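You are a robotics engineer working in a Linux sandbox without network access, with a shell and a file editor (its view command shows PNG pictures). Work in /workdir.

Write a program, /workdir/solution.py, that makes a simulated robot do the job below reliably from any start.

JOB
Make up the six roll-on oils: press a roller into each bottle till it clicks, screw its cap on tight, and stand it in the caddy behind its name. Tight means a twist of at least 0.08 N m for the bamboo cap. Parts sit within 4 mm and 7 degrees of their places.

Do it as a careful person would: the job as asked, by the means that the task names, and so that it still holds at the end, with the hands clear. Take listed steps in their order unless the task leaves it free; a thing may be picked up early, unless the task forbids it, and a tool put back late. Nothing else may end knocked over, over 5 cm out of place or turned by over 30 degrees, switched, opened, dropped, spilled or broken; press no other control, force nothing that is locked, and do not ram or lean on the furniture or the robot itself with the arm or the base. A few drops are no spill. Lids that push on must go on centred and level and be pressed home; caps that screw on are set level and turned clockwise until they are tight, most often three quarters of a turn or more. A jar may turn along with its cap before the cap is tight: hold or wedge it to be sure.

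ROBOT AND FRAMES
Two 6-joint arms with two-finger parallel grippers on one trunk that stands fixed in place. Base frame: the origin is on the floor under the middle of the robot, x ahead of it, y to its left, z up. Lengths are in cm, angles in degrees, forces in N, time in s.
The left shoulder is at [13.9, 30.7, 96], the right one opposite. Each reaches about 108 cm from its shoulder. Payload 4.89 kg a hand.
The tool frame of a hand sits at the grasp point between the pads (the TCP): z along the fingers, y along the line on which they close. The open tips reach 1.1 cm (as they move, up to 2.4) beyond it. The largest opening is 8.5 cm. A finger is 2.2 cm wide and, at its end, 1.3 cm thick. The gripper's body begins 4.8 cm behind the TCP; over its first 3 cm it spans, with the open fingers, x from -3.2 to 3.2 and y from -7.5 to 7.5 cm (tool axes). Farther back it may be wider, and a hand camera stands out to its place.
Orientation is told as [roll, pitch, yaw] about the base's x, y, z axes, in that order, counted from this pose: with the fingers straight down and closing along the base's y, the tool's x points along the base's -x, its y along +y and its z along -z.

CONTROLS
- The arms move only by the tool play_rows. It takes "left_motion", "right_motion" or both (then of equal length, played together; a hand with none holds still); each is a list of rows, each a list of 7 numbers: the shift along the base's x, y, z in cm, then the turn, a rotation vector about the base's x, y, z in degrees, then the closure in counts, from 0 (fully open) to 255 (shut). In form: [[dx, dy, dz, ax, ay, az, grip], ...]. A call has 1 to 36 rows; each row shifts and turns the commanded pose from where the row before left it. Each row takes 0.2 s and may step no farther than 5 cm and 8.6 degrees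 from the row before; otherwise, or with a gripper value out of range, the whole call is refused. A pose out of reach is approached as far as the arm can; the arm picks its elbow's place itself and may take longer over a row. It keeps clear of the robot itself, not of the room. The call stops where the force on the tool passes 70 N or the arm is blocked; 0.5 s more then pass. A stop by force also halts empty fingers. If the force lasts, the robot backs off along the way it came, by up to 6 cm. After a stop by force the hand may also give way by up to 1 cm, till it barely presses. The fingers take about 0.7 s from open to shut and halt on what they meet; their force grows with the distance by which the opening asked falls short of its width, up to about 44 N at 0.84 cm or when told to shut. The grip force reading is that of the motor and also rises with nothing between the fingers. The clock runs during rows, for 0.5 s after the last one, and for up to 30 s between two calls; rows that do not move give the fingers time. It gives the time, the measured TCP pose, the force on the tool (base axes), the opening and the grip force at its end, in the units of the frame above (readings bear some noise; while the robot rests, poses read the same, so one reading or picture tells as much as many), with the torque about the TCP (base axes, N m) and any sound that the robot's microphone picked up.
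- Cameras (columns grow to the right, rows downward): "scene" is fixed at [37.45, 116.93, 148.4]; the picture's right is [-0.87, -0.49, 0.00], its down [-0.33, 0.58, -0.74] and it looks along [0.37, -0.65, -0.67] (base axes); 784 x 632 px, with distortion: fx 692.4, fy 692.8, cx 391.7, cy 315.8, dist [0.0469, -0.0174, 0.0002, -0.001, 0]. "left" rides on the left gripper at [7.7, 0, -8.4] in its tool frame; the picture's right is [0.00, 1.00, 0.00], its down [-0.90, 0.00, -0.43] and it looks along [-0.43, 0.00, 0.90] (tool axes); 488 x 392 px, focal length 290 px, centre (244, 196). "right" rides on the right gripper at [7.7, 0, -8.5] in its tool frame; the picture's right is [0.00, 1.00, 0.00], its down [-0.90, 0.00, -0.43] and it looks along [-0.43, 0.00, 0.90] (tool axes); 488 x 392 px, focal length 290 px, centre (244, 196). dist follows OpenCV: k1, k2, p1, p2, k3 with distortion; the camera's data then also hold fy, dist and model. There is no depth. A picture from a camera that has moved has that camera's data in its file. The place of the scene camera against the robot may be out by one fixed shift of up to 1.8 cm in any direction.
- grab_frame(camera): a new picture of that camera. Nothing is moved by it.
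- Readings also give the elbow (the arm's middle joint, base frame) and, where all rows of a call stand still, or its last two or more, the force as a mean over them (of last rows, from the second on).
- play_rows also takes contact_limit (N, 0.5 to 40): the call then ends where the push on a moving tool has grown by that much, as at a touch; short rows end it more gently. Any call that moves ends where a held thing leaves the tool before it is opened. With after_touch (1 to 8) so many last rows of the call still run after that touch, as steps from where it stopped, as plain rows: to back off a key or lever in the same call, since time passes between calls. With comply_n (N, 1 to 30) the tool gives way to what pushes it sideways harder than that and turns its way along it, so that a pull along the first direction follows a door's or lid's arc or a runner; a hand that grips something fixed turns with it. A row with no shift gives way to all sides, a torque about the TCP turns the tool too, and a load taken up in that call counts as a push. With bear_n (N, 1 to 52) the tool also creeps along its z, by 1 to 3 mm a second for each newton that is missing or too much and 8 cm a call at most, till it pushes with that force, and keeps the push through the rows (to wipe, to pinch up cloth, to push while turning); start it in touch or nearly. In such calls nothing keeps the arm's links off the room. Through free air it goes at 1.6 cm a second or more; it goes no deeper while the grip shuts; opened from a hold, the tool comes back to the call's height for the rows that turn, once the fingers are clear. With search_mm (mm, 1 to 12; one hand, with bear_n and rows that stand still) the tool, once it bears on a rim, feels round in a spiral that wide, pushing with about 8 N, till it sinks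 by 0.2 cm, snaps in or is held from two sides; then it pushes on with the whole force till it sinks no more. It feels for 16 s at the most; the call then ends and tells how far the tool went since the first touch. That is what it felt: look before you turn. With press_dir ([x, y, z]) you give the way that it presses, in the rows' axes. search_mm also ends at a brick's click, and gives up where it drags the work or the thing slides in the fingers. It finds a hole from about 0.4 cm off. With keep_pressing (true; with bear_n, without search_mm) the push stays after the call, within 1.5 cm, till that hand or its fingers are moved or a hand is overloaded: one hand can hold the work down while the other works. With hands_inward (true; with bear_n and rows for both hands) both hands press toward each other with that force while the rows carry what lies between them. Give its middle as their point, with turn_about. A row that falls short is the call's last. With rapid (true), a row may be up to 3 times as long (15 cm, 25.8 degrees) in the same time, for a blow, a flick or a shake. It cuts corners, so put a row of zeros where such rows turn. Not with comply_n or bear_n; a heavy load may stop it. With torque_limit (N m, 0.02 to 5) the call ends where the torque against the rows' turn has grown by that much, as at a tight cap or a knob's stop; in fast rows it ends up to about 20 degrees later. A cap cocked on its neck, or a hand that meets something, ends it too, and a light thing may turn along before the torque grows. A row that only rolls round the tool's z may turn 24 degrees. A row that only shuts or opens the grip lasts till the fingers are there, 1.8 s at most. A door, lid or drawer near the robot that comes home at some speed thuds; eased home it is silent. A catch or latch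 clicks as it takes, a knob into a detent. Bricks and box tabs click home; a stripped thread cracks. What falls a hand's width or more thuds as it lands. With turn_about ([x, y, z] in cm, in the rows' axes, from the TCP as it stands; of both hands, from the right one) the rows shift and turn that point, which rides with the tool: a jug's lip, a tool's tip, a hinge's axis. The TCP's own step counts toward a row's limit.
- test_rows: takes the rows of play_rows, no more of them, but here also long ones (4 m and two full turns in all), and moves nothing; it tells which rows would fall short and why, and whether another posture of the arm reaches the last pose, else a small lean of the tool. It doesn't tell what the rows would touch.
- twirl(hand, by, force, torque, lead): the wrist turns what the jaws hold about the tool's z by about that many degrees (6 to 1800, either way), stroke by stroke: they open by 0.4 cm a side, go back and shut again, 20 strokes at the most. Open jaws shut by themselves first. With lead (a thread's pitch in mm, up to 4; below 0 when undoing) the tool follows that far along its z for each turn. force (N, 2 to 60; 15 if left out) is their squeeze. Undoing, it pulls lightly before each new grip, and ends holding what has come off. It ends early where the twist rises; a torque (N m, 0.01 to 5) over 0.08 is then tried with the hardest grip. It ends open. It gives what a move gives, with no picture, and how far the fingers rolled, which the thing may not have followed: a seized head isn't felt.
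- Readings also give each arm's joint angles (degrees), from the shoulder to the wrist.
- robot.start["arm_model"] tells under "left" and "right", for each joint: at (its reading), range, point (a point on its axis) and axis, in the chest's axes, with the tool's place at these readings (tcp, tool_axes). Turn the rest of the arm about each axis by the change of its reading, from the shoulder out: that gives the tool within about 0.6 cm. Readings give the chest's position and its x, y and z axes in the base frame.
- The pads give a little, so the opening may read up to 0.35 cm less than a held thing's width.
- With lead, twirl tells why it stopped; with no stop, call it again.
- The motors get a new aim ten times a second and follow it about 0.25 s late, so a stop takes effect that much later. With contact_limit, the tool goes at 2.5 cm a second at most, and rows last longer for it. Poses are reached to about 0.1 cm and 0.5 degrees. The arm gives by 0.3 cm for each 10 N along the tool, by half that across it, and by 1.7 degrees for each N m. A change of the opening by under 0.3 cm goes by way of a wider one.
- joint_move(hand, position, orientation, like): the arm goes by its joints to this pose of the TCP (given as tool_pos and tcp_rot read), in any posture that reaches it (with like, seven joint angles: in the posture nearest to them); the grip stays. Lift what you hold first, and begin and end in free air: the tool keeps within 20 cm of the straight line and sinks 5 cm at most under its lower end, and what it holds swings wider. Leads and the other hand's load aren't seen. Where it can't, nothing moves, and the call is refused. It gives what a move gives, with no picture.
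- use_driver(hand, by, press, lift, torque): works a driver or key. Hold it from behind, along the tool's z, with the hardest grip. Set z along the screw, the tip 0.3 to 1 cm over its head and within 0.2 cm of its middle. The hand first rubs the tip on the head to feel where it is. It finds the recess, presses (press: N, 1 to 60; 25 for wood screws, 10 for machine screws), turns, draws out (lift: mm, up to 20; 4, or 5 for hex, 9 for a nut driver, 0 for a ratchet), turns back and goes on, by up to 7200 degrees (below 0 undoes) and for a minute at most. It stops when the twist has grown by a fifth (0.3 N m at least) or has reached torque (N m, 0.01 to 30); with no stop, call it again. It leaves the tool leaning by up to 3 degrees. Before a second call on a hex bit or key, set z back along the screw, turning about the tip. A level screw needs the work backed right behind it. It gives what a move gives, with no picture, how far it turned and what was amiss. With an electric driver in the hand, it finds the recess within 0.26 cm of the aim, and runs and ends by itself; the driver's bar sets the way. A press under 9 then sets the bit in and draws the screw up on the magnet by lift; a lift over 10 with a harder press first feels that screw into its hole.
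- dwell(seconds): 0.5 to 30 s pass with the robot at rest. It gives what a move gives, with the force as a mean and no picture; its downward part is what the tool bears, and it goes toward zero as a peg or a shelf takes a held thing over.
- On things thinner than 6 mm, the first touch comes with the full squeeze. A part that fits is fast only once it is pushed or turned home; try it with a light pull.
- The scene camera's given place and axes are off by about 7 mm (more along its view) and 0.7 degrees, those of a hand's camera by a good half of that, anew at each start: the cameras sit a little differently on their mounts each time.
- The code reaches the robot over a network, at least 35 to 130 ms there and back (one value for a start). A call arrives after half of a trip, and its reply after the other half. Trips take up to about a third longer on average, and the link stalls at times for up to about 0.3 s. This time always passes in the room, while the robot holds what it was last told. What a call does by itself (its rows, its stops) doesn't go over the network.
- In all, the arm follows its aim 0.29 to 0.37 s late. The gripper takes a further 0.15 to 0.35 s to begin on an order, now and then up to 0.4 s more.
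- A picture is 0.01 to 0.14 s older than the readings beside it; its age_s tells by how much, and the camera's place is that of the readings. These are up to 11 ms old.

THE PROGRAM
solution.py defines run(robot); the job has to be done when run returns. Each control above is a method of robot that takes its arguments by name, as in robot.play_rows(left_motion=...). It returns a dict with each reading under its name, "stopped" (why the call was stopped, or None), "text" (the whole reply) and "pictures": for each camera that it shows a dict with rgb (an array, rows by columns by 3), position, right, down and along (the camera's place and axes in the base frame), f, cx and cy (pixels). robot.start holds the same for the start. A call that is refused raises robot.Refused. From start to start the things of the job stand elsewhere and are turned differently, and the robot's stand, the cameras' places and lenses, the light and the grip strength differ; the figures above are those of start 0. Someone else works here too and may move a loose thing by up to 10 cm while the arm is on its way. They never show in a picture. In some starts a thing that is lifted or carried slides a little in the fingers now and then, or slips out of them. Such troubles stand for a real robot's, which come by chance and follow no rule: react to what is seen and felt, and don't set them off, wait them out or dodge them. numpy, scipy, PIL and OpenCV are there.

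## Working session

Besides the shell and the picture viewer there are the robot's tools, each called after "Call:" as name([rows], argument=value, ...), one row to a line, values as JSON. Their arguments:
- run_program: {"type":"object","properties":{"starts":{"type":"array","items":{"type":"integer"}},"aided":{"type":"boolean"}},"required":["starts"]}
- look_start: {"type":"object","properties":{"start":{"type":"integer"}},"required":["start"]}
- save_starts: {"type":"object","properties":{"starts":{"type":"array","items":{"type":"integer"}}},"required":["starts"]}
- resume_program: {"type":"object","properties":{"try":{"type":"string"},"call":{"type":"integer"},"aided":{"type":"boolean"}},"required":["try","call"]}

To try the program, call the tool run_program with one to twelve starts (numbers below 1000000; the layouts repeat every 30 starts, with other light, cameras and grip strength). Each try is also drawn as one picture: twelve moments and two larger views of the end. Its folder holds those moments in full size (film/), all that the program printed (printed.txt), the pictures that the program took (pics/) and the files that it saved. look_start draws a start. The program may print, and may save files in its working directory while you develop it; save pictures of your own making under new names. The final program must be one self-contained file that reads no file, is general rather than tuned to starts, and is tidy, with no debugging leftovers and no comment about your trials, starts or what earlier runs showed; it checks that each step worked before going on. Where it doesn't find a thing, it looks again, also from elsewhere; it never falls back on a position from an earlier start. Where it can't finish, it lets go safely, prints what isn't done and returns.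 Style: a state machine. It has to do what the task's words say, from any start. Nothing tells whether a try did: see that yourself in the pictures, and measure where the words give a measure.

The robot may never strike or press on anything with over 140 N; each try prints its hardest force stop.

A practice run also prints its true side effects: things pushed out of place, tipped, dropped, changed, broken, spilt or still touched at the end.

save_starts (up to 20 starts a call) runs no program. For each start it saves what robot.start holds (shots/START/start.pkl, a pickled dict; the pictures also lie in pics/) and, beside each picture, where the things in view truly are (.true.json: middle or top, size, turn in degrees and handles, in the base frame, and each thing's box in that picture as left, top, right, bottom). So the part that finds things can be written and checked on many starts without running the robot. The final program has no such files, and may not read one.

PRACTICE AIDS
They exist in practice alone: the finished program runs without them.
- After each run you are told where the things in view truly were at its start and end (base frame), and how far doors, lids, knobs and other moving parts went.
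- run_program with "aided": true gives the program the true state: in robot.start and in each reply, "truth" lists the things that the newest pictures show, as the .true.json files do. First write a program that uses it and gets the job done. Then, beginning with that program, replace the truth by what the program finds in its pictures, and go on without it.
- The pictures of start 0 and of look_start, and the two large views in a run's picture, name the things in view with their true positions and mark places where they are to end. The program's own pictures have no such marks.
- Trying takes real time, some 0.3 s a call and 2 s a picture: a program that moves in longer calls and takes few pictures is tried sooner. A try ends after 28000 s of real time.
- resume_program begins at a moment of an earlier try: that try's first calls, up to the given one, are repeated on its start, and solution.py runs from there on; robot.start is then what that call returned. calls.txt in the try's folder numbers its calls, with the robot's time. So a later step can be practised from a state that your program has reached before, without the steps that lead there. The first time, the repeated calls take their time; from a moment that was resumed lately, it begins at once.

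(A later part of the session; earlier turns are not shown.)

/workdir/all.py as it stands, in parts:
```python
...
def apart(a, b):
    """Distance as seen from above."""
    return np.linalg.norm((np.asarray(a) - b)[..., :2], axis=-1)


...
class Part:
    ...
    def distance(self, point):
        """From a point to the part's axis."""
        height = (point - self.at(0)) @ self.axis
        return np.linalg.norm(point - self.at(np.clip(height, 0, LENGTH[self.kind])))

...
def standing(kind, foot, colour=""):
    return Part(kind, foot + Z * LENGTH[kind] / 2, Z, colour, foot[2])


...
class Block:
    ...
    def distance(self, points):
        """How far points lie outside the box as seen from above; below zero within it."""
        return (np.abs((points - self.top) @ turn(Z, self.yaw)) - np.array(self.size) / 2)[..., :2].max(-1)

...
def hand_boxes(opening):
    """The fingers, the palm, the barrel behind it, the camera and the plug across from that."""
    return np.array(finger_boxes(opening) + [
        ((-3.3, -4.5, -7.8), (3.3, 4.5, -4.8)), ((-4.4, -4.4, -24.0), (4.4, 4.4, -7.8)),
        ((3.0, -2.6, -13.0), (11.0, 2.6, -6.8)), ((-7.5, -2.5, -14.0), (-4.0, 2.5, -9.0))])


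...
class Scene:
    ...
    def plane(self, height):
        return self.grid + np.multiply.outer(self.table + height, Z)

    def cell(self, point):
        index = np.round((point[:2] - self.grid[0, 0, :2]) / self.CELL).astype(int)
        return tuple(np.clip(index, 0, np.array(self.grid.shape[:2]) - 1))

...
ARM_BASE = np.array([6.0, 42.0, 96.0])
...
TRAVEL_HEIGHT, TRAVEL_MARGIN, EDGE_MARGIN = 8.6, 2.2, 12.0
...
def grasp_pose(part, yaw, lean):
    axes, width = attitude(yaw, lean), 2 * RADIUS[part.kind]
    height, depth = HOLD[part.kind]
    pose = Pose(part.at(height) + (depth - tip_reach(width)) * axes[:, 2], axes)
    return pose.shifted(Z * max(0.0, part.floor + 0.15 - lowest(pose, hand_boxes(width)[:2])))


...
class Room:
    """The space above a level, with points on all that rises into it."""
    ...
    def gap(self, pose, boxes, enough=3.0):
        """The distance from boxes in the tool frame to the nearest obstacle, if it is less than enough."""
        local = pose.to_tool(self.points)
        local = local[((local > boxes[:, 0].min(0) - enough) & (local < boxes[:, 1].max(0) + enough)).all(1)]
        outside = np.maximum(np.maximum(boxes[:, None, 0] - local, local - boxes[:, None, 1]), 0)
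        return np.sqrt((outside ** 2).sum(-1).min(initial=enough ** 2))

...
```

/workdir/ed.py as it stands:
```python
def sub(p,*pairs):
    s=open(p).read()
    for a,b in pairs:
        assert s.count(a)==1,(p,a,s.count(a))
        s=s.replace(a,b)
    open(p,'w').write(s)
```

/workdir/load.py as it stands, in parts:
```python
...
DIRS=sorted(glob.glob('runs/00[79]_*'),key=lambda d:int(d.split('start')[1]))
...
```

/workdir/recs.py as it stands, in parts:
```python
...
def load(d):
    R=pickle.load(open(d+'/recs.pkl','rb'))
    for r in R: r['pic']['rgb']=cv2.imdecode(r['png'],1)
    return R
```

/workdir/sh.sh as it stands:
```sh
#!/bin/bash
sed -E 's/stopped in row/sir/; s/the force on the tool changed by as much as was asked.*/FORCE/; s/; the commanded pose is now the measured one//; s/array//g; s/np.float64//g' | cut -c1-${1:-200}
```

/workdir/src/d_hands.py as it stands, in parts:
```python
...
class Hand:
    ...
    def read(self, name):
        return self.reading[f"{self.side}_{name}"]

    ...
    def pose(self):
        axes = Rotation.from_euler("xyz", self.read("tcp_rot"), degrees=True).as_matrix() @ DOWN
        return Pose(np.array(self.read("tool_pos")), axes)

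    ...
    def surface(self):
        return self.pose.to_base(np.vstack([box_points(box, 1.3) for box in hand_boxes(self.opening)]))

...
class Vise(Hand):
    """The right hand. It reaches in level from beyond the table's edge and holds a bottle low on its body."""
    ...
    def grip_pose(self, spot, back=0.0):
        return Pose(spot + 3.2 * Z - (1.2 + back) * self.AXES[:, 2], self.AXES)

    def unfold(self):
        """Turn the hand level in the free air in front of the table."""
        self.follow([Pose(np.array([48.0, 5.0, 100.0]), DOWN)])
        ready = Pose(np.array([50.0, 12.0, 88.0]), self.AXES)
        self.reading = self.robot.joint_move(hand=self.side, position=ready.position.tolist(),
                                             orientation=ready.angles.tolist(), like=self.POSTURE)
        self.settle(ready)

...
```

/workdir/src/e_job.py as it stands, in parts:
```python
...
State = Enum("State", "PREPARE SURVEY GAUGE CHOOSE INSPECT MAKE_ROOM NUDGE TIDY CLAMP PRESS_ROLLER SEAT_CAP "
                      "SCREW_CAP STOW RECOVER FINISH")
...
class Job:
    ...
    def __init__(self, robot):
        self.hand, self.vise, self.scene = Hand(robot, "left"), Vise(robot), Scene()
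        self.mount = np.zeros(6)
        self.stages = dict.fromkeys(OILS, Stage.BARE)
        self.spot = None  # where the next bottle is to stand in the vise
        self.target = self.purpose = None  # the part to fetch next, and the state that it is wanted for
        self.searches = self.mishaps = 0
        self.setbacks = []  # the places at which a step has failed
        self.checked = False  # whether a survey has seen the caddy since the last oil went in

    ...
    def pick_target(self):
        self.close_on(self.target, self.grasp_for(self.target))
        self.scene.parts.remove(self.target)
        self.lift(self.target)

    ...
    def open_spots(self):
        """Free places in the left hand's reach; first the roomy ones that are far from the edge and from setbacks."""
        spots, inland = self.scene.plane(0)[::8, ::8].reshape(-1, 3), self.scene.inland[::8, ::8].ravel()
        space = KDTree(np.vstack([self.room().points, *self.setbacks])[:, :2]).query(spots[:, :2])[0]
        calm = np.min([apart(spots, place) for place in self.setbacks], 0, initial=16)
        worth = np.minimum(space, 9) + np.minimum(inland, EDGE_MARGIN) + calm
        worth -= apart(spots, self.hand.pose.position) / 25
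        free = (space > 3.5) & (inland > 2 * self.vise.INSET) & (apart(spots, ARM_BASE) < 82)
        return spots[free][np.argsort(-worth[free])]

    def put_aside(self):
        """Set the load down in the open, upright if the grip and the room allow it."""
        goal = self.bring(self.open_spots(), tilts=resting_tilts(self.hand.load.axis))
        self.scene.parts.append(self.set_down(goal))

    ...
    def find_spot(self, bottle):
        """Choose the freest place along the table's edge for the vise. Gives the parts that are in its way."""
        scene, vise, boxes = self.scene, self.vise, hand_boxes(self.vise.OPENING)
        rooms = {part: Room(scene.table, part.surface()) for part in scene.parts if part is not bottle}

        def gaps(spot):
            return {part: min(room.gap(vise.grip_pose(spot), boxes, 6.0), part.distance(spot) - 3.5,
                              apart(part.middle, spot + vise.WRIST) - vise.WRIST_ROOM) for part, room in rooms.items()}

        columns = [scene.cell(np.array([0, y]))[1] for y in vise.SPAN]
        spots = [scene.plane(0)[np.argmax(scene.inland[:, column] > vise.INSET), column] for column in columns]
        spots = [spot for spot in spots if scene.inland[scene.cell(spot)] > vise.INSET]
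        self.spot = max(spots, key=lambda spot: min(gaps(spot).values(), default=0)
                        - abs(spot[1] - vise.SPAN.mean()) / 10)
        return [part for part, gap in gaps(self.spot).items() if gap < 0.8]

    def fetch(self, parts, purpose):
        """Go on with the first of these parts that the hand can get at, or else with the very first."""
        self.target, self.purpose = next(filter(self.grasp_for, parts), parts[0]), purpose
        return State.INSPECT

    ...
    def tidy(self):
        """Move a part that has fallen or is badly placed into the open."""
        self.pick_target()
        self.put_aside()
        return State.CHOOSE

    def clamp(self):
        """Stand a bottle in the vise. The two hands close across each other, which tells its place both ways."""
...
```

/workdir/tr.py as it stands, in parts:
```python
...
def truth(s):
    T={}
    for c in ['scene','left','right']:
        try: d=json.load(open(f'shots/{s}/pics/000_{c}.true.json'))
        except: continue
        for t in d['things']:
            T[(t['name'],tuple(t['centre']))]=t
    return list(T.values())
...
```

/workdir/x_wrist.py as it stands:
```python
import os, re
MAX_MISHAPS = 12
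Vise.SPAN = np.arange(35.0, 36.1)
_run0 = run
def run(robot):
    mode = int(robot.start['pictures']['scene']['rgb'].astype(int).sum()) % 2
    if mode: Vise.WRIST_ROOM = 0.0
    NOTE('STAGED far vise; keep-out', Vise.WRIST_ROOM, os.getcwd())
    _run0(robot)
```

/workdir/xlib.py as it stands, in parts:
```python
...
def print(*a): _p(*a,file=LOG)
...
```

Call:
run_program(starts=[154,165,184,195,152,158,160,163], aided=true)

```text
start 154: the program ran to its end; ended at 1854 s after 794 calls; force stops 0; side effects: none; picture: runs/024_start154/film.png
truly, at the start (base frame, cm): walnut oil caddy middle [93.0, 50.8, 75.6], turned -92.0 degrees; red roll-on bottle middle [80.7, 51.7, 77.7], turned -30.0 degrees; orange roll-on bottle middle [64.6, 60.9, 77.7], turned -104.0 degrees; yellow roll-on bottle middle [83.1, 46.6, 77.7], turned -60.0 degrees; green roll-on bottle middle [66.9, 48.7, 77.7], turned -91.0 degrees; blue roll-on bottle middle [69.5, 61.9, 77.7], turned -118.0 degrees; purple roll-on bottle middle [72.8, 48.1, 77.7], turned -106.0 degrees; roller insert middle [85.4, 59.5, 75.1], turned 103.0 degrees; bamboo cap middle [82.8, 37.1, 75.6], turned -71.0 degrees; roller insert middle [70.6, 53.3, 75.1], turned -150.0 degrees; bamboo cap middle [73.3, 25.2, 75.6], turned -55.0 degrees; roller insert middle [70.7, 67.9, 75.1], turned 151.0 degrees; bamboo cap middle [66.9, 20.5, 75.6], turned -76.0 degrees; roller insert middle [80.4, 93.3, 75.1], turned 3.0 degrees; bamboo cap middle [71.4, 41.6, 75.6], turned 45.0 degrees; roller insert middle [81.9, 64.9, 75.1], turned -132.0 degrees
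truly, at the end (base frame, cm): walnut oil caddy middle [93.0, 50.8, 75.6], turned -92.0 degrees; red roll-on bottle middle [94.7, 64.9, 78.7], turned -15.0 degrees; orange roll-on bottle middle [94.6, 59.2, 78.7], turned 162.0 degrees; yellow roll-on bottle middle [94.3, 53.6, 78.7], turned -19.0 degrees; green roll-on bottle middle [94.1, 48.0, 78.7], turned -45.0 degrees; blue roll-on bottle middle [93.9, 42.3, 78.7], turned -86.0 degrees; purple roll-on bottle middle [93.7, 36.8, 78.7], turned -122.0 degrees; bamboo cap middle [94.3, 53.6, 82.8], turned 14.0 degrees; bamboo cap middle [93.9, 42.3, 82.8], turned 80.0 degrees; bamboo cap middle [94.6, 59.2, 82.8], turned 74.0 degrees; bamboo cap middle [94.1, 48.0, 82.8], turned 180.0 degrees; bamboo cap middle [94.7, 64.9, 82.8], turned 1.0 degrees; bamboo cap middle [93.7, 36.8, 82.8], turned 16.0 degrees; roller holder middle [75.5, 80.5, 74.9], turned -90.0 degrees
SEAT_CAP: the left hand didn't turn as far as it should.
SEAT_CAP: the left hand didn't turn as far as it should.
6 of 6 oils are made up and stand in the caddy.

start 165: the program ran to its end; ended at 6490 s after 2612 calls; force stops 0; side effects: none; picture: runs/024_start165/film.png
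truly, at the start (base frame, cm): walnut oil caddy middle [93.1, 48.5, 75.6], turned -108.0 degrees; red roll-on bottle middle [80.7, 54.0, 77.7], turned -61.0 degrees; orange roll-on bottle middle [69.0, 62.3, 77.7], turned -121.0 degrees; yellow roll-on bottle middle [76.6, 38.3, 77.7], turned -30.0 degrees; green roll-on bottle middle [68.9, 37.6, 77.7], turned 31.0 degrees; blue roll-on bottle middle [65.4, 47.3, 77.7], turned -97.0 degrees; purple roll-on bottle middle [77.0, 61.3, 77.7], turned -93.0 degrees; roller insert middle [83.9, 72.7, 75.1], turned 173.0 degrees; bamboo cap middle [70.6, 32.1, 75.6], turned -116.0 degrees; roller insert middle [90.0, 83.2, 75.1], turned -177.0 degrees; bamboo cap middle [67.3, 20.2, 75.6], turned -163.0 degrees; roller insert middle [62.8, 71.6, 75.1], turned -123.0 degrees; bamboo cap middle [63.4, 29.5, 75.6], turned -61.0 degrees; roller insert middle [80.3, 66.6, 75.1], turned -94.0 degrees; bamboo cap middle [79.6, 32.3, 75.6], turned -61.0 degrees; roller insert middle [65.2, 67.5, 75.1], turned 116.0 degrees
truly, at the end (base frame, cm): walnut oil caddy middle [93.1, 48.5, 75.6], turned -108.0 degrees; red roll-on bottle middle [69.9, 13.9, 77.7], turned -71.0 degrees; orange roll-on bottle middle [69.0, 62.3, 77.7], turned -121.0 degrees; yellow roll-on bottle middle [72.1, 53.9, 77.7], turned -30.0 degrees; green roll-on bottle middle [68.9, 37.6, 77.7], turned 31.0 degrees; blue roll-on bottle middle [65.4, 47.3, 77.7], turned -97.0 degrees; purple roll-on bottle middle [77.0, 61.3, 77.7], turned -93.0 degrees; roller insert middle [83.9, 72.7, 75.1], turned 173.0 degrees; bamboo cap middle [70.6, 32.1, 75.6], turned -116.0 degrees; roller insert middle [90.0, 83.2, 75.1], turned -177.0 degrees; bamboo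 cap middle [84.0, 24.0, 75.6], turned -148.0 degrees; roller insert middle [62.8, 71.6, 75.1], turned -123.0 degrees; bamboo cap middle [80.0, 16.0, 75.6], turned -76.0 degrees; roller insert middle [80.3, 66.6, 75.1], turned -94.0 degrees; bamboo cap middle [79.6, 32.3, 75.6], turned -61.0 degrees; roller insert middle [65.2, 67.5, 75.1], turned 116.0 degrees
CLAMP: there is no room to set the bottle down.
CLAMP: there is no room to set the bottle down.
Not done for the red oil: roller, cap and caddy.
Not done for the orange oil: roller, cap and caddy.
Not done for the yellow oil: roller, cap and caddy.
Not done for the green oil: roller, cap and caddy.
Not done for the blue oil: roller, cap and caddy.
Not done for the purple oil: roller, cap and caddy.
0 of 6 oils are made up and stand in the caddy.

start 184: the program ran to its end; ended at 2161 s after 894 calls; force stops 0; side effects: none; picture: runs/024_start184/film.png
truly, at the start (base frame, cm): walnut oil caddy middle [93.0, 50.8, 75.6], turned -92.0 degrees; red roll-on bottle middle [80.7, 51.7, 77.7], turned -30.0 degrees; orange roll-on bottle middle [64.6, 60.9, 77.7], turned -104.0 degrees; yellow roll-on bottle middle [83.1, 46.6, 77.7], turned -60.0 degrees; green roll-on bottle middle [66.9, 48.7, 77.7], turned -91.0 degrees; blue roll-on bottle middle [69.5, 61.9, 77.7], turned -118.0 degrees; purple roll-on bottle middle [72.8, 48.1, 77.7], turned -106.0 degrees; roller insert middle [85.4, 59.5, 75.1], turned 103.0 degrees; bamboo cap middle [82.8, 37.1, 75.6], turned -71.0 degrees; roller insert middle [70.6, 53.3, 75.1], turned -150.0 degrees; bamboo cap middle [73.3, 25.2, 75.6], turned -55.0 degrees; roller insert middle [70.7, 67.9, 75.1], turned 151.0 degrees; bamboo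 cap middle [66.9, 20.5, 75.6], turned -76.0 degrees; roller insert middle [80.4, 93.3, 75.1], turned 3.0 degrees; bamboo cap middle [71.4, 41.6, 75.6], turned 45.0 degrees; roller insert middle [81.9, 64.9, 75.1], turned -132.0 degrees
truly, at the end (base frame, cm): walnut oil caddy middle [93.0, 50.8, 75.6], turned -92.0 degrees; red roll-on bottle middle [94.7, 64.8, 78.7], turned -25.0 degrees; orange roll-on bottle middle [94.4, 59.2, 78.7], turned 178.0 degrees; yellow roll-on bottle middle [94.3, 53.6, 78.7], turned -84.0 degrees; green roll-on bottle middle [94.0, 48.0, 78.7], turned -41.0 degrees; blue roll-on bottle middle [93.9, 42.4, 78.7], turned -86.0 degrees; purple roll-on bottle middle [93.6, 36.7, 78.7], turned -125.0 degrees; bamboo cap middle [94.3, 53.6, 82.8], turned 36.0 degrees; bamboo cap middle [93.9, 42.4, 82.8], turned 79.0 degrees; bamboo cap middle [94.4, 59.2, 82.9], turned 90.0 degrees; bamboo cap middle [94.0, 48.0, 82.8], turned -176.0 degrees; bamboo cap middle [94.7, 64.8, 82.8], turned -10.0 degrees; bamboo cap middle [93.6, 36.7, 82.8], turned -3.0 degrees; roller holder middle [75.5, 80.5, 74.9], turned -90.0 degrees
SEAT_CAP: the left fingers didn't close on the cap.
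SEAT_CAP: the left hand didn't turn as far as it should.
SEAT_CAP: the left hand didn't turn as far as it should.
6 of 6 oils are made up and stand in the caddy.

start 195: the program ran to its end; ended at 2348 s after 984 calls; force stops 0; side effects: none; picture: runs/024_start195/film.png
truly, at the start (base frame, cm): walnut oil caddy middle [93.1, 48.5, 75.6], turned -108.0 degrees; red roll-on bottle middle [80.7, 54.0, 77.7], turned -61.0 degrees; orange roll-on bottle middle [69.0, 62.3, 77.7], turned -121.0 degrees; yellow roll-on bottle middle [76.6, 38.3, 77.7], turned -30.0 degrees; green roll-on bottle middle [68.9, 37.6, 77.7], turned 31.0 degrees; blue roll-on bottle middle [65.4, 47.3, 77.7], turned -97.0 degrees; purple roll-on bottle middle [77.0, 61.3, 77.7], turned -93.0 degrees; roller insert middle [83.9, 72.7, 75.1], turned 173.0 degrees; bamboo cap middle [70.6, 32.1, 75.6], turned -116.0 degrees; roller insert middle [90.0, 83.2, 75.1], turned -177.0 degrees; bamboo cap middle [67.3, 20.2, 75.6], turned -163.0 degrees; roller insert middle [62.8, 71.6, 75.1], turned -123.0 degrees; bamboo cap middle [63.4, 29.5, 75.6], turned -61.0 degrees; roller insert middle [80.3, 66.6, 75.1], turned -94.0 degrees; bamboo cap middle [79.6, 32.3, 75.6], turned -61.0 degrees; roller insert middle [65.2, 67.5, 75.1], turned 116.0 degrees
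truly, at the end (base frame, cm): walnut oil caddy middle [93.1, 48.5, 75.6], turned -108.0 degrees; red roll-on bottle middle [98.6, 61.5, 78.7], turned -45.0 degrees; orange roll-on bottle middle [96.8, 56.1, 78.7], turned 146.0 degrees; yellow roll-on bottle middle [95.1, 50.8, 78.7], turned 14.0 degrees; green roll-on bottle middle [93.3, 45.5, 78.7], turned 71.0 degrees; blue roll-on bottle middle [91.6, 40.2, 78.7], turned -68.0 degrees; purple roll-on bottle middle [90.0, 34.7, 78.7], turned -125.0 degrees; bamboo cap middle [91.6, 40.2, 82.8], turned -146.0 degrees; bamboo cap middle [96.8, 56.1, 82.8], turned 0.0 degrees; bamboo cap middle [98.6, 61.5, 82.8], turned 30.0 degrees; bamboo cap middle [93.3, 45.5, 82.8], turned 39.0 degrees; bamboo cap middle [95.1, 50.8, 82.8], turned -42.0 degrees; bamboo cap middle [90.0, 34.7, 82.8], turned -33.0 degrees; roller holder middle [75.5, 80.5, 74.9], turned -90.0 degrees
CLAMP: there is no room to set the bottle down.
CLAMP: there is no room to set the bottle down.
CLAMP: there is no room to set the bottle down.
SEAT_CAP: the left hand didn't turn as far as it should.
SEAT_CAP: the left hand didn't turn as far as it should.
6 of 6 oils are made up and stand in the caddy.

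start 152: the program ran to its end; ended at 2250 s after 976 calls; force stops 0; side effects: none; picture: runs/024_start152/film.png
truly, at the start (base frame, cm): walnut oil caddy middle [93.1, 49.0, 75.6], turned -106.0 degrees; red roll-on bottle middle [79.4, 56.6, 77.7], turned -61.0 degrees; orange roll-on bottle middle [66.2, 64.6, 77.7], turned 147.0 degrees; yellow roll-on bottle middle [78.4, 43.8, 77.7], turned 108.0 degrees; green roll-on bottle middle [76.6, 37.3, 77.7], turned -55.0 degrees; blue roll-on bottle middle [73.1, 65.5, 77.7], turned -98.0 degrees; purple roll-on bottle middle [78.8, 63.8, 77.7], turned -83.0 degrees; roller insert middle [86.9, 74.7, 75.1], turned -60.0 degrees; bamboo cap middle [67.3, 34.4, 75.6], turned -71.0 degrees; roller insert middle [87.8, 84.9, 75.1], turned -128.0 degrees; bamboo cap middle [66.0, 26.6, 75.6], turned -125.0 degrees; roller insert middle [69.2, 52.1, 75.1], turned -52.0 degrees; bamboo cap middle [68.6, 16.6, 75.6], turned -61.0 degrees; roller insert middle [64.4, 51.8, 75.1], turned 20.0 degrees; bamboo cap middle [75.4, 28.1, 75.6], turned -91.0 degrees; roller insert middle [92.3, 74.8, 75.1], turned -119.0 degrees
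truly, at the end (base frame, cm): walnut oil caddy middle [93.1, 49.0, 75.6], turned -106.0 degrees; red roll-on bottle middle [98.1, 62.2, 78.7], turned -89.0 degrees; orange roll-on bottle middle [96.6, 56.8, 78.7], turned 55.0 degrees; yellow roll-on bottle middle [95.0, 51.5, 78.7], turned 153.0 degrees; green roll-on bottle middle [93.3, 46.1, 78.7], turned -70.0 degrees; blue roll-on bottle middle [91.9, 40.7, 78.7], turned -144.0 degrees; purple roll-on bottle middle [90.2, 35.2, 78.7], turned -123.0 degrees; bamboo cap middle [95.0, 51.5, 82.8], turned 60.0 degrees; bamboo cap middle [90.2, 35.2, 82.8], turned -62.0 degrees; bamboo cap middle [96.6, 56.8, 82.8], turned 74.0 degrees; bamboo cap middle [98.1, 62.2, 82.8], turned 1.0 degrees; bamboo cap middle [93.3, 46.1, 82.8], turned -107.0 degrees; bamboo cap middle [91.9, 40.7, 82.8], turned 35.0 degrees; roller holder middle [75.5, 80.5, 74.9], turned -90.0 degrees
SCREW_CAP: the cap didn't take its thread.
SEAT_CAP: the left hand didn't get to its place.
SEAT_CAP: the left hand didn't get to its place.
6 of 6 oils are made up and stand in the caddy.

start 158: the program ran to its end; ended at 2256 s after 991 calls; force stops 0; side effects: none; picture: runs/024_start158/film.png
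truly, at the start (base frame, cm): walnut oil caddy middle [91.6, 51.0, 75.6], turned -92.0 degrees; red roll-on bottle middle [77.6, 47.9, 77.7], turned 98.0 degrees; orange roll-on bottle middle [73.5, 61.1, 77.7], turned -126.0 degrees; yellow roll-on bottle middle [74.8, 41.5, 77.7], turned -55.0 degrees; green roll-on bottle middle [63.4, 47.6, 77.7], turned -65.0 degrees; blue roll-on bottle middle [72.9, 53.0, 77.7], turned -122.0 degrees; purple roll-on bottle middle [81.3, 53.6, 77.7], turned -105.0 degrees; roller insert middle [77.0, 70.3, 75.1], turned 99.0 degrees; bamboo cap middle [64.2, 37.6, 75.6], turned -138.0 degrees; roller insert middle [68.5, 62.7, 75.1], turned -138.0 degrees; bamboo cap middle [63.3, 27.3, 75.6], turned -98.0 degrees; roller insert middle [80.9, 70.7, 75.1], turned -119.0 degrees; bamboo cap middle [85.8, 30.1, 75.6], turned -111.0 degrees; roller insert middle [82.2, 62.3, 75.1], turned -3.0 degrees; bamboo cap middle [82.3, 39.0, 75.6], turned 180.0 degrees; roller insert middle [62.7, 84.2, 75.1], turned 83.0 degrees
truly, at the end (base frame, cm): walnut oil caddy middle [91.6, 51.0, 75.6], turned -92.0 degrees; red roll-on bottle middle [93.2, 64.9, 78.7], turned 39.0 degrees; orange roll-on bottle middle [93.0, 59.5, 78.7], turned -155.0 degrees; yellow roll-on bottle middle [92.8, 53.7, 78.7], turned -56.0 degrees; green roll-on bottle middle [92.7, 48.1, 78.7], turned -135.0 degrees; blue roll-on bottle middle [92.6, 42.5, 78.7], turned -87.0 degrees; purple roll-on bottle middle [92.3, 37.0, 78.7], turned -124.0 degrees; bamboo cap middle [92.6, 42.5, 82.8], turned -29.0 degrees; bamboo cap middle [93.0, 59.5, 82.8], turned 29.0 degrees; bamboo cap middle [92.3, 37.0, 82.8], turned -66.0 degrees; bamboo cap middle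 [93.2, 64.9, 82.8], turned -95.0 degrees; bamboo cap middle [92.8, 53.7, 82.8], turned 46.0 degrees; bamboo cap middle [92.7, 48.1, 82.8], turned 43.0 degrees; roller holder middle [75.5, 80.5, 74.9], turned -90.0 degrees
PRESS_ROLLER: the roller is no longer in the fingers.
SEAT_CAP: the left hand didn't turn as far as it should.
SEAT_CAP: the left hand didn't turn as far as it should.
6 of 6 oils are made up and stand in the caddy.

start 160: the program ran to its end; ended at 1684 s after 663 calls; force stops 0; side effects: none; picture: runs/024_start160/film.png
truly, at the start (base frame, cm): walnut oil caddy middle [94.1, 53.4, 75.6], turned -90.0 degrees; red roll-on bottle middle [84.1, 60.8, 77.7], turned -54.0 degrees; orange roll-on bottle middle [67.7, 65.3, 77.7], turned -129.0 degrees; yellow roll-on bottle middle [74.8, 48.9, 77.7], turned -58.0 degrees; green roll-on bottle middle [66.0, 46.4, 77.7], turned 121.0 degrees; blue roll-on bottle middle [68.7, 52.8, 77.7], turned 49.0 degrees; purple roll-on bottle middle [76.2, 59.3, 77.7], turned -90.0 degrees; roller insert middle [86.2, 47.6, 75.1], turned 154.0 degrees; bamboo cap middle [75.7, 42.8, 75.6], turned -102.0 degrees; roller insert middle [65.1, 59.4, 75.1], turned -172.0 degrees; bamboo cap middle [65.0, 23.9, 75.6], turned -104.0 degrees; roller insert middle [67.8, 72.0, 75.1], turned -158.0 degrees; bamboo cap middle [80.0, 11.5, 75.6], turned -100.0 degrees; roller insert middle [77.8, 68.7, 75.1], turned -165.0 degrees; bamboo cap middle [72.2, 37.7, 75.6], turned 101.0 degrees; roller insert middle [76.5, 92.7, 75.1], turned -45.0 degrees
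truly, at the end (base frame, cm): walnut oil caddy middle [94.0, 53.4, 75.6], turned -91.0 degrees; red roll-on bottle middle [95.4, 67.5, 78.7], turned -54.0 degrees; orange roll-on bottle middle [95.3, 61.8, 78.7], turned -95.0 degrees; yellow roll-on bottle middle [95.2, 56.2, 78.7], turned -66.0 degrees; green roll-on bottle middle [95.1, 50.6, 78.7], turned 174.0 degrees; blue roll-on bottle middle [95.1, 45.0, 78.7], turned -26.0 degrees; purple roll-on bottle middle [95.1, 39.5, 78.7], turned -126.0 degrees; bamboo cap middle [95.1, 39.5, 82.8], turned -92.0 degrees; bamboo cap middle [95.3, 61.8, 82.8], turned 36.0 degrees; bamboo cap middle [95.1, 50.6, 82.8], turned 74.0 degrees; bamboo cap middle [95.1, 45.0, 82.8], turned 127.0 degrees; bamboo cap middle [95.2, 56.2, 82.8], turned -10.0 degrees; bamboo cap middle [95.4, 67.5, 82.8], turned -32.0 degrees; roller holder middle [75.5, 80.5, 74.9], turned -90.0 degrees
6 of 6 oils are made up and stand in the caddy.

start 163: the program ran to its end; ended at 2131 s after 867 calls; force stops 0; side effects: none; picture: runs/024_start163/film.png
truly, at the start (base frame, cm): walnut oil caddy middle [91.1, 56.7, 75.6], turned -89.0 degrees; red roll-on bottle middle [82.7, 53.7, 77.7], turned -64.0 degrees; orange roll-on bottle middle [75.6, 67.6, 77.7], turned -77.0 degrees; yellow roll-on bottle middle [75.4, 46.4, 77.7], turned -5.0 degrees; green roll-on bottle middle [71.1, 41.9, 77.7], turned -94.0 degrees; blue roll-on bottle middle [75.9, 55.5, 77.7], turned -62.0 degrees; purple roll-on bottle middle [81.2, 65.1, 77.7], turned -45.0 degrees; roller insert middle [68.8, 69.3, 75.1], turned 46.0 degrees; bamboo cap middle [65.2, 40.8, 75.6], turned -59.0 degrees; roller insert middle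 [84.4, 78.9, 75.1], turned -41.0 degrees; bamboo cap middle [68.9, 35.2, 75.6], turned -94.0 degrees; roller insert middle [66.8, 94.6, 75.1], turned -30.0 degrees; bamboo cap middle [83.1, 17.1, 75.6], turned -180.0 degrees; roller insert middle [83.9, 75.0, 75.1], turned -78.0 degrees; bamboo cap middle [85.9, 29.6, 75.6], turned -53.0 degrees; roller insert middle [64.6, 82.7, 75.1], turned -51.0 degrees
truly, at the end (base frame, cm): walnut oil caddy middle [90.8, 56.6, 75.6], turned -88.0 degrees; red roll-on bottle middle [91.6, 70.7, 78.7], turned -47.0 degrees; orange roll-on bottle middle [91.7, 65.0, 78.7], turned -44.0 degrees; yellow roll-on bottle middle [91.9, 59.6, 78.7], turned 40.0 degrees; green roll-on bottle middle [92.1, 53.8, 78.7], turned -121.0 degrees; blue roll-on bottle middle [92.4, 48.4, 78.7], turned -18.0 degrees; purple roll-on bottle middle [92.6, 42.7, 78.7], turned -45.0 degrees; bamboo cap middle [92.1, 53.8, 82.8], turned -162.0 degrees; bamboo cap middle [91.7, 65.0, 82.8], turned 15.0 degrees; bamboo cap middle [91.9, 59.6, 82.8], turned -31.0 degrees; bamboo cap middle [91.6, 70.7, 82.8], turned -2.0 degrees; bamboo cap middle [92.6, 42.7, 82.8], turned 27.0 degrees; bamboo cap middle [92.4, 48.4, 82.8], turned -45.0 degrees; roller holder middle [75.5, 80.5, 74.9], turned -90.0 degrees
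STOW: the oil drags.
PRESS_ROLLER: the roller is no longer in the fingers.
6 of 6 oils are made up and stand in the caddy.
```

```bash
cd /workdir; for d in runs/024_*; do echo $d $(grep -a STAGED $d/log.txt | cut -c1-40) tidy $(grep -c '== tidy' $d/log.txt) other $(grep -c 'other arm' $d/log.txt); done; grep -E '^(==|!!|SCENE|FOUND|WORK)' runs/024_start165/log.txt | ./sh.sh 150 | head -60
```

```text
runs/024_start152 STAGED far vise; keep-out 0.0 /workdir/r tidy 3 other 2
runs/024_start154 STAGED far vise; keep-out 0.0 /workdir/r tidy 2 other 6
runs/024_start158 STAGED far vise; keep-out 0.0 /workdir/r tidy 6 other 2
runs/024_start160 STAGED far vise; keep-out 18.5 /workdir/ tidy 1 other 0
runs/024_start163 STAGED far vise; keep-out 0.0 /workdir/r tidy 1 other 0
runs/024_start165 STAGED far vise; keep-out 18.5 /workdir/ tidy 129 other 0
runs/024_start184 STAGED far vise; keep-out 0.0 /workdir/r tidy 2 other 6
runs/024_start195 STAGED far vise; keep-out 0.0 /workdir/r tidy 2 other 5
== prepare call 0 None None
== survey call 2 None None
SCENE [6, 6, 6, 0] table 73.954 edge 59.5 mount [ 0.53  0.05 -0.59  0.2  -0.   -0.03] Block(top=([93.16, 48.55, 77.15]), yaw=(252.45), size=(35.0, 8.0
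== gauge call 30 None None
== inspect call 34 None ('cap', '', ([67.33, 20.27, 75.51]))
FOUND ('cap', '', ([67.27, 20.27, 75.51]), 0, ('bamboo', 'err', ([-0.03,  0.07, -0.09]), 'tilt', 0)) cpu 0.889
== tidy call 41 None ('cap', '', ([67.27, 20.27, 75.51]))
== inspect call 52 None ('cap', '', ([63.5 , 29.6 , 75.51]))
FOUND ('cap', '', ([63.45, 29.6 , 75.51]), 0, ('bamboo', 'err', ([ 0.05,  0.1 , -0.09]), 'tilt', 0)) cpu 0.881
== tidy call 59 None ('cap', '', ([63.45, 29.6 , 75.51]))
== inspect call 69 None ('bottle', 'yellow', ([76.67, 38.3 , 77.66]))
FOUND ('bottle', 'yellow', ([76.62, 38.32, 77.66]), 0, ('yellow', 'err', ([ 0.02,  0.02, -0.04]), 'tilt', 0)) cpu 0.793
== clamp call 76 None ('bottle', 'yellow', ([76.62, 38.32, 77.66]))
!! MISHAP clamp Mishap('there is no room to set the bottle down')
== recover call 83 None ('bottle', 'yellow', ([76.62, 38.32, 77.66]))
== survey call 91 None None
SCENE [6, 6, 6, 0] table 73.958 edge 59.5 mount [ 0.53  0.05 -0.59  0.2  -0.   -0.03] Block(top=([93.16, 48.55, 77.16]), yaw=(252.39749999999998), siz
== inspect call 120 None ('bottle', 'red', ([80.7 , 54.07, 77.66]))
FOUND ('bottle', 'red', ([80.73, 54.05, 77.66]), 0, ('red ro', 'err', ([ 0.03,  0.05, -0.04]), 'tilt', 0)) cpu 0.684
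== clamp call 126 None ('bottle', 'red', ([80.73, 54.05, 77.66]))
!! MISHAP clamp Mishap('there is no room to set the bottle down')
== recover call 131 None ('bottle', 'red', ([80.73, 54.05, 77.66]))
== survey call 139 None None
SCENE [6, 6, 6, 0] table 73.958 edge 59.5 mount [ 0.53  0.05 -0.59  0.2  -0.   -0.03] Block(top=([93.17, 48.55, 77.16]), yaw=(252.33), size=(35.0, 8.0
== inspect call 168 None ('bottle', 'red', ([70.  , 14.1 , 77.66]))
FOUND ('bottle', 'red', ([70.  , 14.15, 77.66]), 0, ('red ro', 'err', ([ 0.  ,  0.05, -0.04]), 'tilt', 0)) cpu 0.604
== tidy call 174 None ('bottle', 'red', ([70.  , 14.15, 77.66]))
== inspect call 187 None ('bottle', 'red', ([70.06, 14.04, 77.66]))
FOUND ('bottle', 'red', ([70.07, 14.1 , 77.66]), 0, ('red ro', 'err', ([-0.03,  0.1 , -0.04]), 'tilt', 0)) cpu 0.614
== tidy call 194 None ('bottle', 'red', ([70.07, 14.1 , 77.66]))
== inspect call 208 None ('bottle', 'red', ([70.02, 14.02, 77.66]))
FOUND ('bottle', 'red', ([70.05, 14.07, 77.66]), 0, ('red ro', 'err', ([ 0.05,  0.07, -0.04]), 'tilt', 0)) cpu 0.805
== tidy call 215 None ('bottle', 'red', ([70.05, 14.07, 77.66]))
== inspect call 227 None ('bottle', 'red', ([69.99, 14.02, 77.66]))
FOUND ('bottle', 'red', ([70.  , 14.15, 77.66]), 0, ('red ro', 'err', ([ 0.  ,  0.05, -0.04]), 'tilt', 0)) cpu 0.943
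== tidy call 234 None ('bottle', 'red', ([70.  , 14.15, 77.66]))
== inspect call 246 None ('bottle', 'red', ([70.08, 14.01, 77.66]))
FOUND ('bottle', 'red', ([70.1 , 14.05, 77.66]), 0, ('red ro', 'err', ([ 0.  ,  0.05, -0.04]), 'tilt', 0)) cpu 0.743
== tidy call 253 None ('bottle', 'red', ([70.1 , 14.05, 77.66]))
== inspect call 267 None ('bottle', 'red', ([69.99, 13.97, 77.66]))
FOUND ('bottle', 'red', ([69.98, 14.05, 77.66]), 0, ('red ro', 'err', ([-0.02,  0.05, -0.04]), 'tilt', 0)) cpu 0.669
== tidy call 274 None ('bottle', 'red', ([69.98, 14.05, 77.66]))
== inspect call 285 None ('bottle', 'red', ([70.05, 14.05, 77.66]))
FOUND ('bottle', 'red', ([70.05, 14.1 , 77.66]), 0, ('red ro', 'err', ([ 0.05,  0.1 , -0.04]), 'tilt', 0)) cpu 0.819
== tidy call 292 None ('bottle', 'red', ([70.05, 14.1 , 77.66]))
== inspect call 303 None ('bottle', 'red', ([69.97, 13.97, 77.66]))
FOUND ('bottle', 'red', ([70.03, 14.08, 77.66]), 0, ('red ro', 'err', ([ 0.03,  0.08, -0.04]), 'tilt', 0)) cpu 0.85
== tidy call 310 None ('bottle', 'red', ([70.03, 14.08, 77.66]))
== inspect call 323 None ('bottle', 'red', ([70.08, 13.89, 77.66]))
FOUND ('bottle', 'red', ([70.05, 13.95, 77.66]), 0, ('red ro', 'err', ([ 0.05,  0.05, -0.04]), 'tilt', 0)) cpu 0.632
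== tidy call 330 None ('bottle', 'red', ([70.05, 13.95, 77.66]))
== inspect call 344 None ('bottle', 'red', ([69.98, 13.95, 77.66]))
FOUND ('bottle', 'red', ([69.97, 14.03, 77.66]), 0, ('red ro', 'err', ([-0.03,  0.03, -0.04]), 'tilt', 0)) cpu 0.756
== tidy call 351 None ('bottle', 'red', ([69.97, 14.03, 77.66]))
== inspect call 364 None ('bottle', 'red', ([69.96, 13.99, 77.66]))
FOUND ('bottle', 'red', ([69.98, 14.05, 77.66]), 0, ('red ro', 'err', ([ 0.08,  0.05, -0.04]), 'tilt', 0)) cpu 0.594
== tidy call 371 None ('bottle', 'red', ([69.98, 14.05, 77.66]))
== inspect call 384 None ('bottle', 'red', ([69.92, 13.96, 77.66]))
FOUND ('bottle', 'red', ([69.9 , 14.05, 77.66]), 0, ('red ro', 'err', ([ 0.  ,  0.05, -0.04]), 'tilt', 0)) cpu 0.793
== tidy call 391 None ('bottle', 'red', ([69.9 , 14.05, 77.66]))
```

```bash
cd /workdir
cat > _e.py <<'EOF'
from ed import sub
sub('src/d_hands.py',
("""    def unfold(self):
""",
"""    def leeway(self, spot, part):
        \"\"\"How far a part is from being in the way when the two hands work on a bottle at this spot.\"\"\"
        room, boxes = Room(spot[2], part.surface()), hand_boxes(self.OPENING)
        hands = self.grip_pose(spot), grasp_pose(standing("bottle", spot), self.CROSS_YAWS[0], 0)
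        return min(*(room.gap(pose, boxes, 6.0) for pose in hands), part.distance(spot) - 3.5,
                   apart(part.middle, spot + self.WRIST) - self.WRIST_ROOM)

    def unfold(self):
"""))
s=open('src/e_job.py').read()
a=s.index('        scene, vise, boxes = self.scene, self.vise, hand_boxes(self.vise.OPENING)'); b=s.index('    def fetch(self')
s=s[:a]+'''        scene, vise = self.scene, self.vise
        others = [part for part in scene.parts if part is not bottle]

        def worth(spot):
            leeway = min((vise.leeway(spot, part) for part in others), default=0)
            setbacks = sum(apart(spot, place) < 4 for place in self.setbacks)
            return leeway - 2 * setbacks - abs(spot[1] - vise.SPAN.mean()) / 10

        columns = [scene.cell(np.array([0, y]))[1] for y in vise.SPAN]
        spots = [scene.plane(0)[np.argmax(scene.inland[:, column] > vise.INSET), column] for column in columns]
        self.spot = max((spot for spot in spots if scene.inland[scene.cell(spot)] > vise.INSET), key=worth)
        return [part for part in others if vise.leeway(self.spot, part) < 0.8]

'''+s[b:]
open('src/e_job.py','w').write(s)
sub('src/e_job.py',
("""        \"\"\"Free places in the left hand's reach; first the roomy ones that are far from the edge and from setbacks.\"\"\"""",
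 """        \"\"\"Free places in the left hand's reach; first those away from the edge, from things and from setbacks.\"\"\""""),
("""        worth = np.minimum(space, 9) + np.minimum(inland, EDGE_MARGIN) + calm
        worth -= apart(spots, self.hand.pose.position) / 25
        free = (space > 3.5) & (inland > 2 * self.vise.INSET) & (apart(spots, ARM_BASE) < 82)
""",
"""        worth = 30 * (inland > EDGE_MARGIN) + np.minimum(space, 9) + calm - apart(spots, self.hand.pose.position) / 25
        free = (space > 3.5) & (inland > 2 * self.vise.INSET) & (apart(spots, ARM_BASE) < 82)
"""),
("""        self.setbacks = []  # the places at which a step has failed
""",
"""        self.setbacks = []  # the places at which a step has failed or a part couldn't stay
"""),
("""        self.pick_target()
        self.put_aside()
        return State.CHOOSE
""",
"""        self.pick_target()
        self.setbacks.append(self.target.middle)
        self.put_aside()
        return State.CHOOSE
"""))
EOF
python _e.py; cat tr.py | head -30; cat dry5.py dry6.py | cut -c1-240; ls shots
```

```text
import json,pickle,glob,numpy as np
def truth(s):
    T={}
    for c in ['scene','left','right']:
        try: d=json.load(open(f'shots/{s}/pics/000_{c}.true.json'))
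        except: continue
        for t in d['things']:
            T[(t['name'],tuple(t['centre']))]=t
    return list(T.values())
if __name__=='__main__':
  for s in range(20):
    d=pickle.load(open(f'shots/{s}/start.pkl','rb'))
    T=truth(s)
    print(s,'L',d['left_tool_pos'],d['left_tcp_rot'],'R',d['right_tool_pos'],'chest',d['chest position'],d['chest axes'][0],'cam',d['pictures']['scene']['position'], d['pictures']['left']['f'])
    for t in T:
        if 'caddy' in t['name']: print('   caddy',t['centre'],t['yaw'])
    print('   bot',[(t['centre'][0],t['centre'][1]) for t in T if 'bottle' in t['name']])
    print('   rol',[tuple(t['centre']) for t in T if 'roller' in t['name']])
    print('   cap',[(t['centre'][0],t['centre'][1]) for t in T if 'cap' in t['name']])
    print('   oth',[(t['name'],t['centre'],t['size']) for t in T if not any(k in t['name'] for k in ['cap','roller','bottle','caddy'])], 'tilts',set(t['tilt'] for t in T))
# whole job, kinematic, with random fallen parts
src=open('dry.py').read(); exec(src[:src.index('for d in DIRS')])
rng=np.random.default_rng(int(sys.argv[1])+int(sys.argv[2]))
import collections
def nudge(j):
    nd=j.room(j.target.floor,j.target).nudging(j.target)
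    if not nd: raise S.Mishap('UNREACHABLE')
    j.target.middle=j.target.middle+nd[1]/2; return S.State.CHOOSE
S.Job.nudge=nudge
for d in DIRS[int(sys.argv[1])::2]:
  for rep in range(2):
    sc=pickle.load(open(d+'/scene.pkl','rb')); r=Fake(); j=S.Job(r); LEAN=[]; CL=[]
    parts=[p for p in sc.parts if p.upright]; info=[]
    for k in range(2):
        old=parts.pop(rng.integers(len(parts)-k)); kind=old.kind
        tree=S.KDTree(sc.obstacles(parts)[:,:2])
        while True:
            tilt=135 if kind=='roller' and rng.random()<.4 else 90
            p=S.Part(kind,np.r_[old.middle[:2]+rng.normal(0,6,2),sc.table+(S.RADIUS[kind] if tilt==90 else .9)],S.turn(S.Z,rng.uniform(0,360))@S.turn(S.Y,tilt)@S.Z,old.colour,sc.table)
            if tree.query(p.surface()[:,:2])[0].min()>.3 and 61<p.middle[0]<99: break
        parts.append(p); info.append((kind,tilt,p.middle[:2].round().tolist(),round(S.bearing(p.axis))))
    j.truth=parts
    def ff(v,j=j,sc=sc):
        for k in ('table','edge','inland','card','caddy','board'): setattr(j.scene,k,getattr(sc,k))
        return True
    j.scene.find_table=j.scene.find_card=lambda f:None; j.scene.find_fixtures=ff; j.parts_are_missing=lambda:False
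    st=S.State.PREPARE; seq=[]; t0=time.time(); res=''
    while st is not S.State.FINISH and len(seq)<220:
        STATE=st.name
        try: was=st; st=getattr(j,st.name.lower())(); seq.append(st.name)
        except S.Mishap as e: res=f'MISHAP {st} {e} {j.target}'; break
        if was is S.State.SURVEY: j.truth=[]
    c=collections.Counter(seq)
    print(d[5:],len(seq),'stowed',len(j.scene.stowed),'T/M/N',c['TIDY'],c['MAKE_ROOM'],c['NUDGE'],'cpu',round(time.time()-t0),r.bad and r.why,info,res,flush=True)
src=open('dry.py').read(); exec(src[:src.index('for d in DIRS')])
for d,kind,tilt,xy,b in [('runs/009_start9','roller',135,(97,49),-87),('runs/009_start14','roller',90,(97,69),-75),('runs/009_start8','roller',90,(79,71),-128)]:
    sc=pickle.load(open(d+'/scene.pkl','rb')); r=Fake(); j=S.Job(r); LEAN=[]; CL=[]; STATE=''
    for k in ('table','edge','inland','card','caddy','board','parts'): setattr(j.scene,k,getattr(sc,k))
    j.vise.unfold()
    p=S.Part(kind,np.r_[xy,sc.table+(S.RADIUS[kind] if tilt==90 else .9)],S.turn(S.Z,b)@S.turn(S.Y,tilt)@S.Z,'',sc.table)
    print(d,sc.caddy,[(q.kind,q.middle[:2]) for q in sc.parts if p.distance(q.middle)<6]); j.scene.parts.append(p)
    for i in range(14):
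        g=j.grasp_for(p); nd=j.room(p.floor,p).nudging(p)
        print('  ',p.middle[:2],round(S.apart(p.middle,S.ARM_BASE),1),round(sc.caddy.distance(p.middle),1),g and g.lean,nd and nd[1][:2])
        if g or not nd: break
        p.middle=p.middle+nd[1]/2
0
1
10
11
12
13
14
15
16
17
18
19
2
3
4
5
6
7
8
9
```

```bash
cd /workdir && cat > _q.py <<'EOF'
from tr import truth
import numpy as np, itertools, collections
P=collections.defaultdict(list); M=collections.defaultdict(lambda:99); C=[]
for s in range(20):
    T=truth(s); it=[]
    for t in T:
        k='caddy' if 'caddy' in t['name'] else 'bottle' if 'bottle' in t['name'] else 'holder' if 'holder' in t['name'] else 'cap' if 'cap' in t['name'] else 'roller' if 'roller' in t['name'] else t['name']
        P[k].append(t['centre'][:2]+[t['yaw']]); it.append((k,np.array(t['centre'][:2]),t))
    c=[i for i in it if i[0]=='caddy'][0]; a=np.radians(c[2]['yaw']); R=np.array([[np.cos(a),-np.sin(a)],[np.sin(a),np.cos(a)]])
    for k,p,t in it:
        if k!='caddy': M[('caddy',k)]=min(M[('caddy',k)],(np.abs((p-c[1])@R)-[17.5,4]).max())
    for x,y in itertools.combinations(it,2):
        if 'caddy' not in (x[0],y[0]): key=tuple(sorted((x[0],y[0]))); M[key]=min(M[key],np.linalg.norm(x[1]-y[1]))
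for k,v in P.items(): v=np.array(v); print(k,len(v),v.min(0),v.max(0))
for k,v in M.items(): print(k,round(v,1))
from load import *
for d in DIRS: sc=pickle.load(open(d+'/scene.pkl','rb')); print(d,len(sc.parts),sc.board, sc.card[:,0].min().round(), sc.card[:,1].min().round(), sc.card[:,1].max().round())
EOF
python _q.py
```

```text
caddy 20 [  87.1   48.  -108. ] [ 94.4  56.7 -76. ]
bottle 120 [  63.2   35.2 -171. ] [ 86.   71.3 170. ]
roller 100 [  62.7   44.5 -178. ] [100.5  97.5 173. ]
cap 80 [  63.3    9.1 -180. ] [ 91.2  43.1 180. ]
('caddy', 'bottle') 3.7
('caddy', 'roller') 2.9
('caddy', 'cap') 3.6
('bottle', 'bottle') 4.6
('bottle', 'roller') 4.3
('bottle', 'cap') 5.0
('cap', 'roller') 11.5
('roller', 'roller') 3.5
('cap', 'cap') 5.7
runs/007_start1 18 Block(top=array([75.5 , 80.38, 75.75]), yaw=90.0, size=(13.75, 9.5, 1.8)) 105.0 22.0 69.0
runs/007_start2 18 Block(top=array([75.38, 80.25, 75.81]), yaw=90.0, size=(14.0, 9.25, 1.8)) 106.0 25.0 72.0
runs/007_start3 18 Block(top=array([75.38, 80.25, 75.74]), yaw=90.0, size=(14.0, 9.25, 1.8)) 104.0 23.0 71.0
runs/007_start4 18 Block(top=array([75.38, 80.25, 75.6 ]), yaw=90.0, size=(14.0, 9.25, 1.8)) 103.0 36.0 83.0
runs/007_start5 17 Block(top=array([76.01, 75.86, 75.88]), yaw=79.69515228271484, size=(14.266115188598633, 9.369126319885254, 1.8)) 100.0 36.0 83.0
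runs/007_start6 17 Block(top=array([75.38, 80.25, 75.75]), yaw=90.0, size=(14.0, 9.25, 1.8)) 100.0 24.0 70.0
runs/009_start7 18 Block(top=array([75.38, 80.25, 75.68]), yaw=90.0, size=(14.0, 9.25, 1.8)) 102.0 38.0 86.0
runs/009_start8 18 Block(top=array([75.38, 80.25, 75.69]), yaw=90.0, size=(14.0, 9.25, 1.8)) 99.0 19.0 67.0
runs/009_start9 18 Block(top=array([75.38, 80.25, 75.86]), yaw=90.0, size=(14.0, 9.25, 1.8)) 104.0 18.0 67.0
runs/009_start10 18 Block(top=array([75.38, 80.25, 75.92]), yaw=90.0, size=(14.0, 9.25, 1.8)) 103.0 30.0 78.0
runs/009_start11 17 Block(top=array([75.38, 80.12, 75.79]), yaw=90.0, size=(14.25, 9.25, 1.8)) 100.0 33.0 80.0
runs/009_start12 18 Block(top=array([75.38, 80.25, 75.79]), yaw=90.0, size=(14.0, 9.25, 1.8)) 103.0 32.0 80.0
runs/009_start13 17 Block(top=array([75.38, 80.38, 75.77]), yaw=90.0, size=(13.75, 9.25, 1.8)) 99.0 36.0 84.0
runs/009_start14 18 Block(top=array([75.38, 80.25, 75.8 ]), yaw=90.0, size=(14.0, 9.25, 1.8)) 100.0 25.0 70.0
runs/009_start15 18 Block(top=array([75.38, 80.25, 75.73]), yaw=90.0, size=(14.0, 9.25, 1.8)) 104.0 27.0 75.0
runs/009_start16 16 Block(top=array([75.38, 80.25, 75.9 ]), yaw=90.0, size=(14.0, 9.25, 1.8)) 104.0 23.0 70.0
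```

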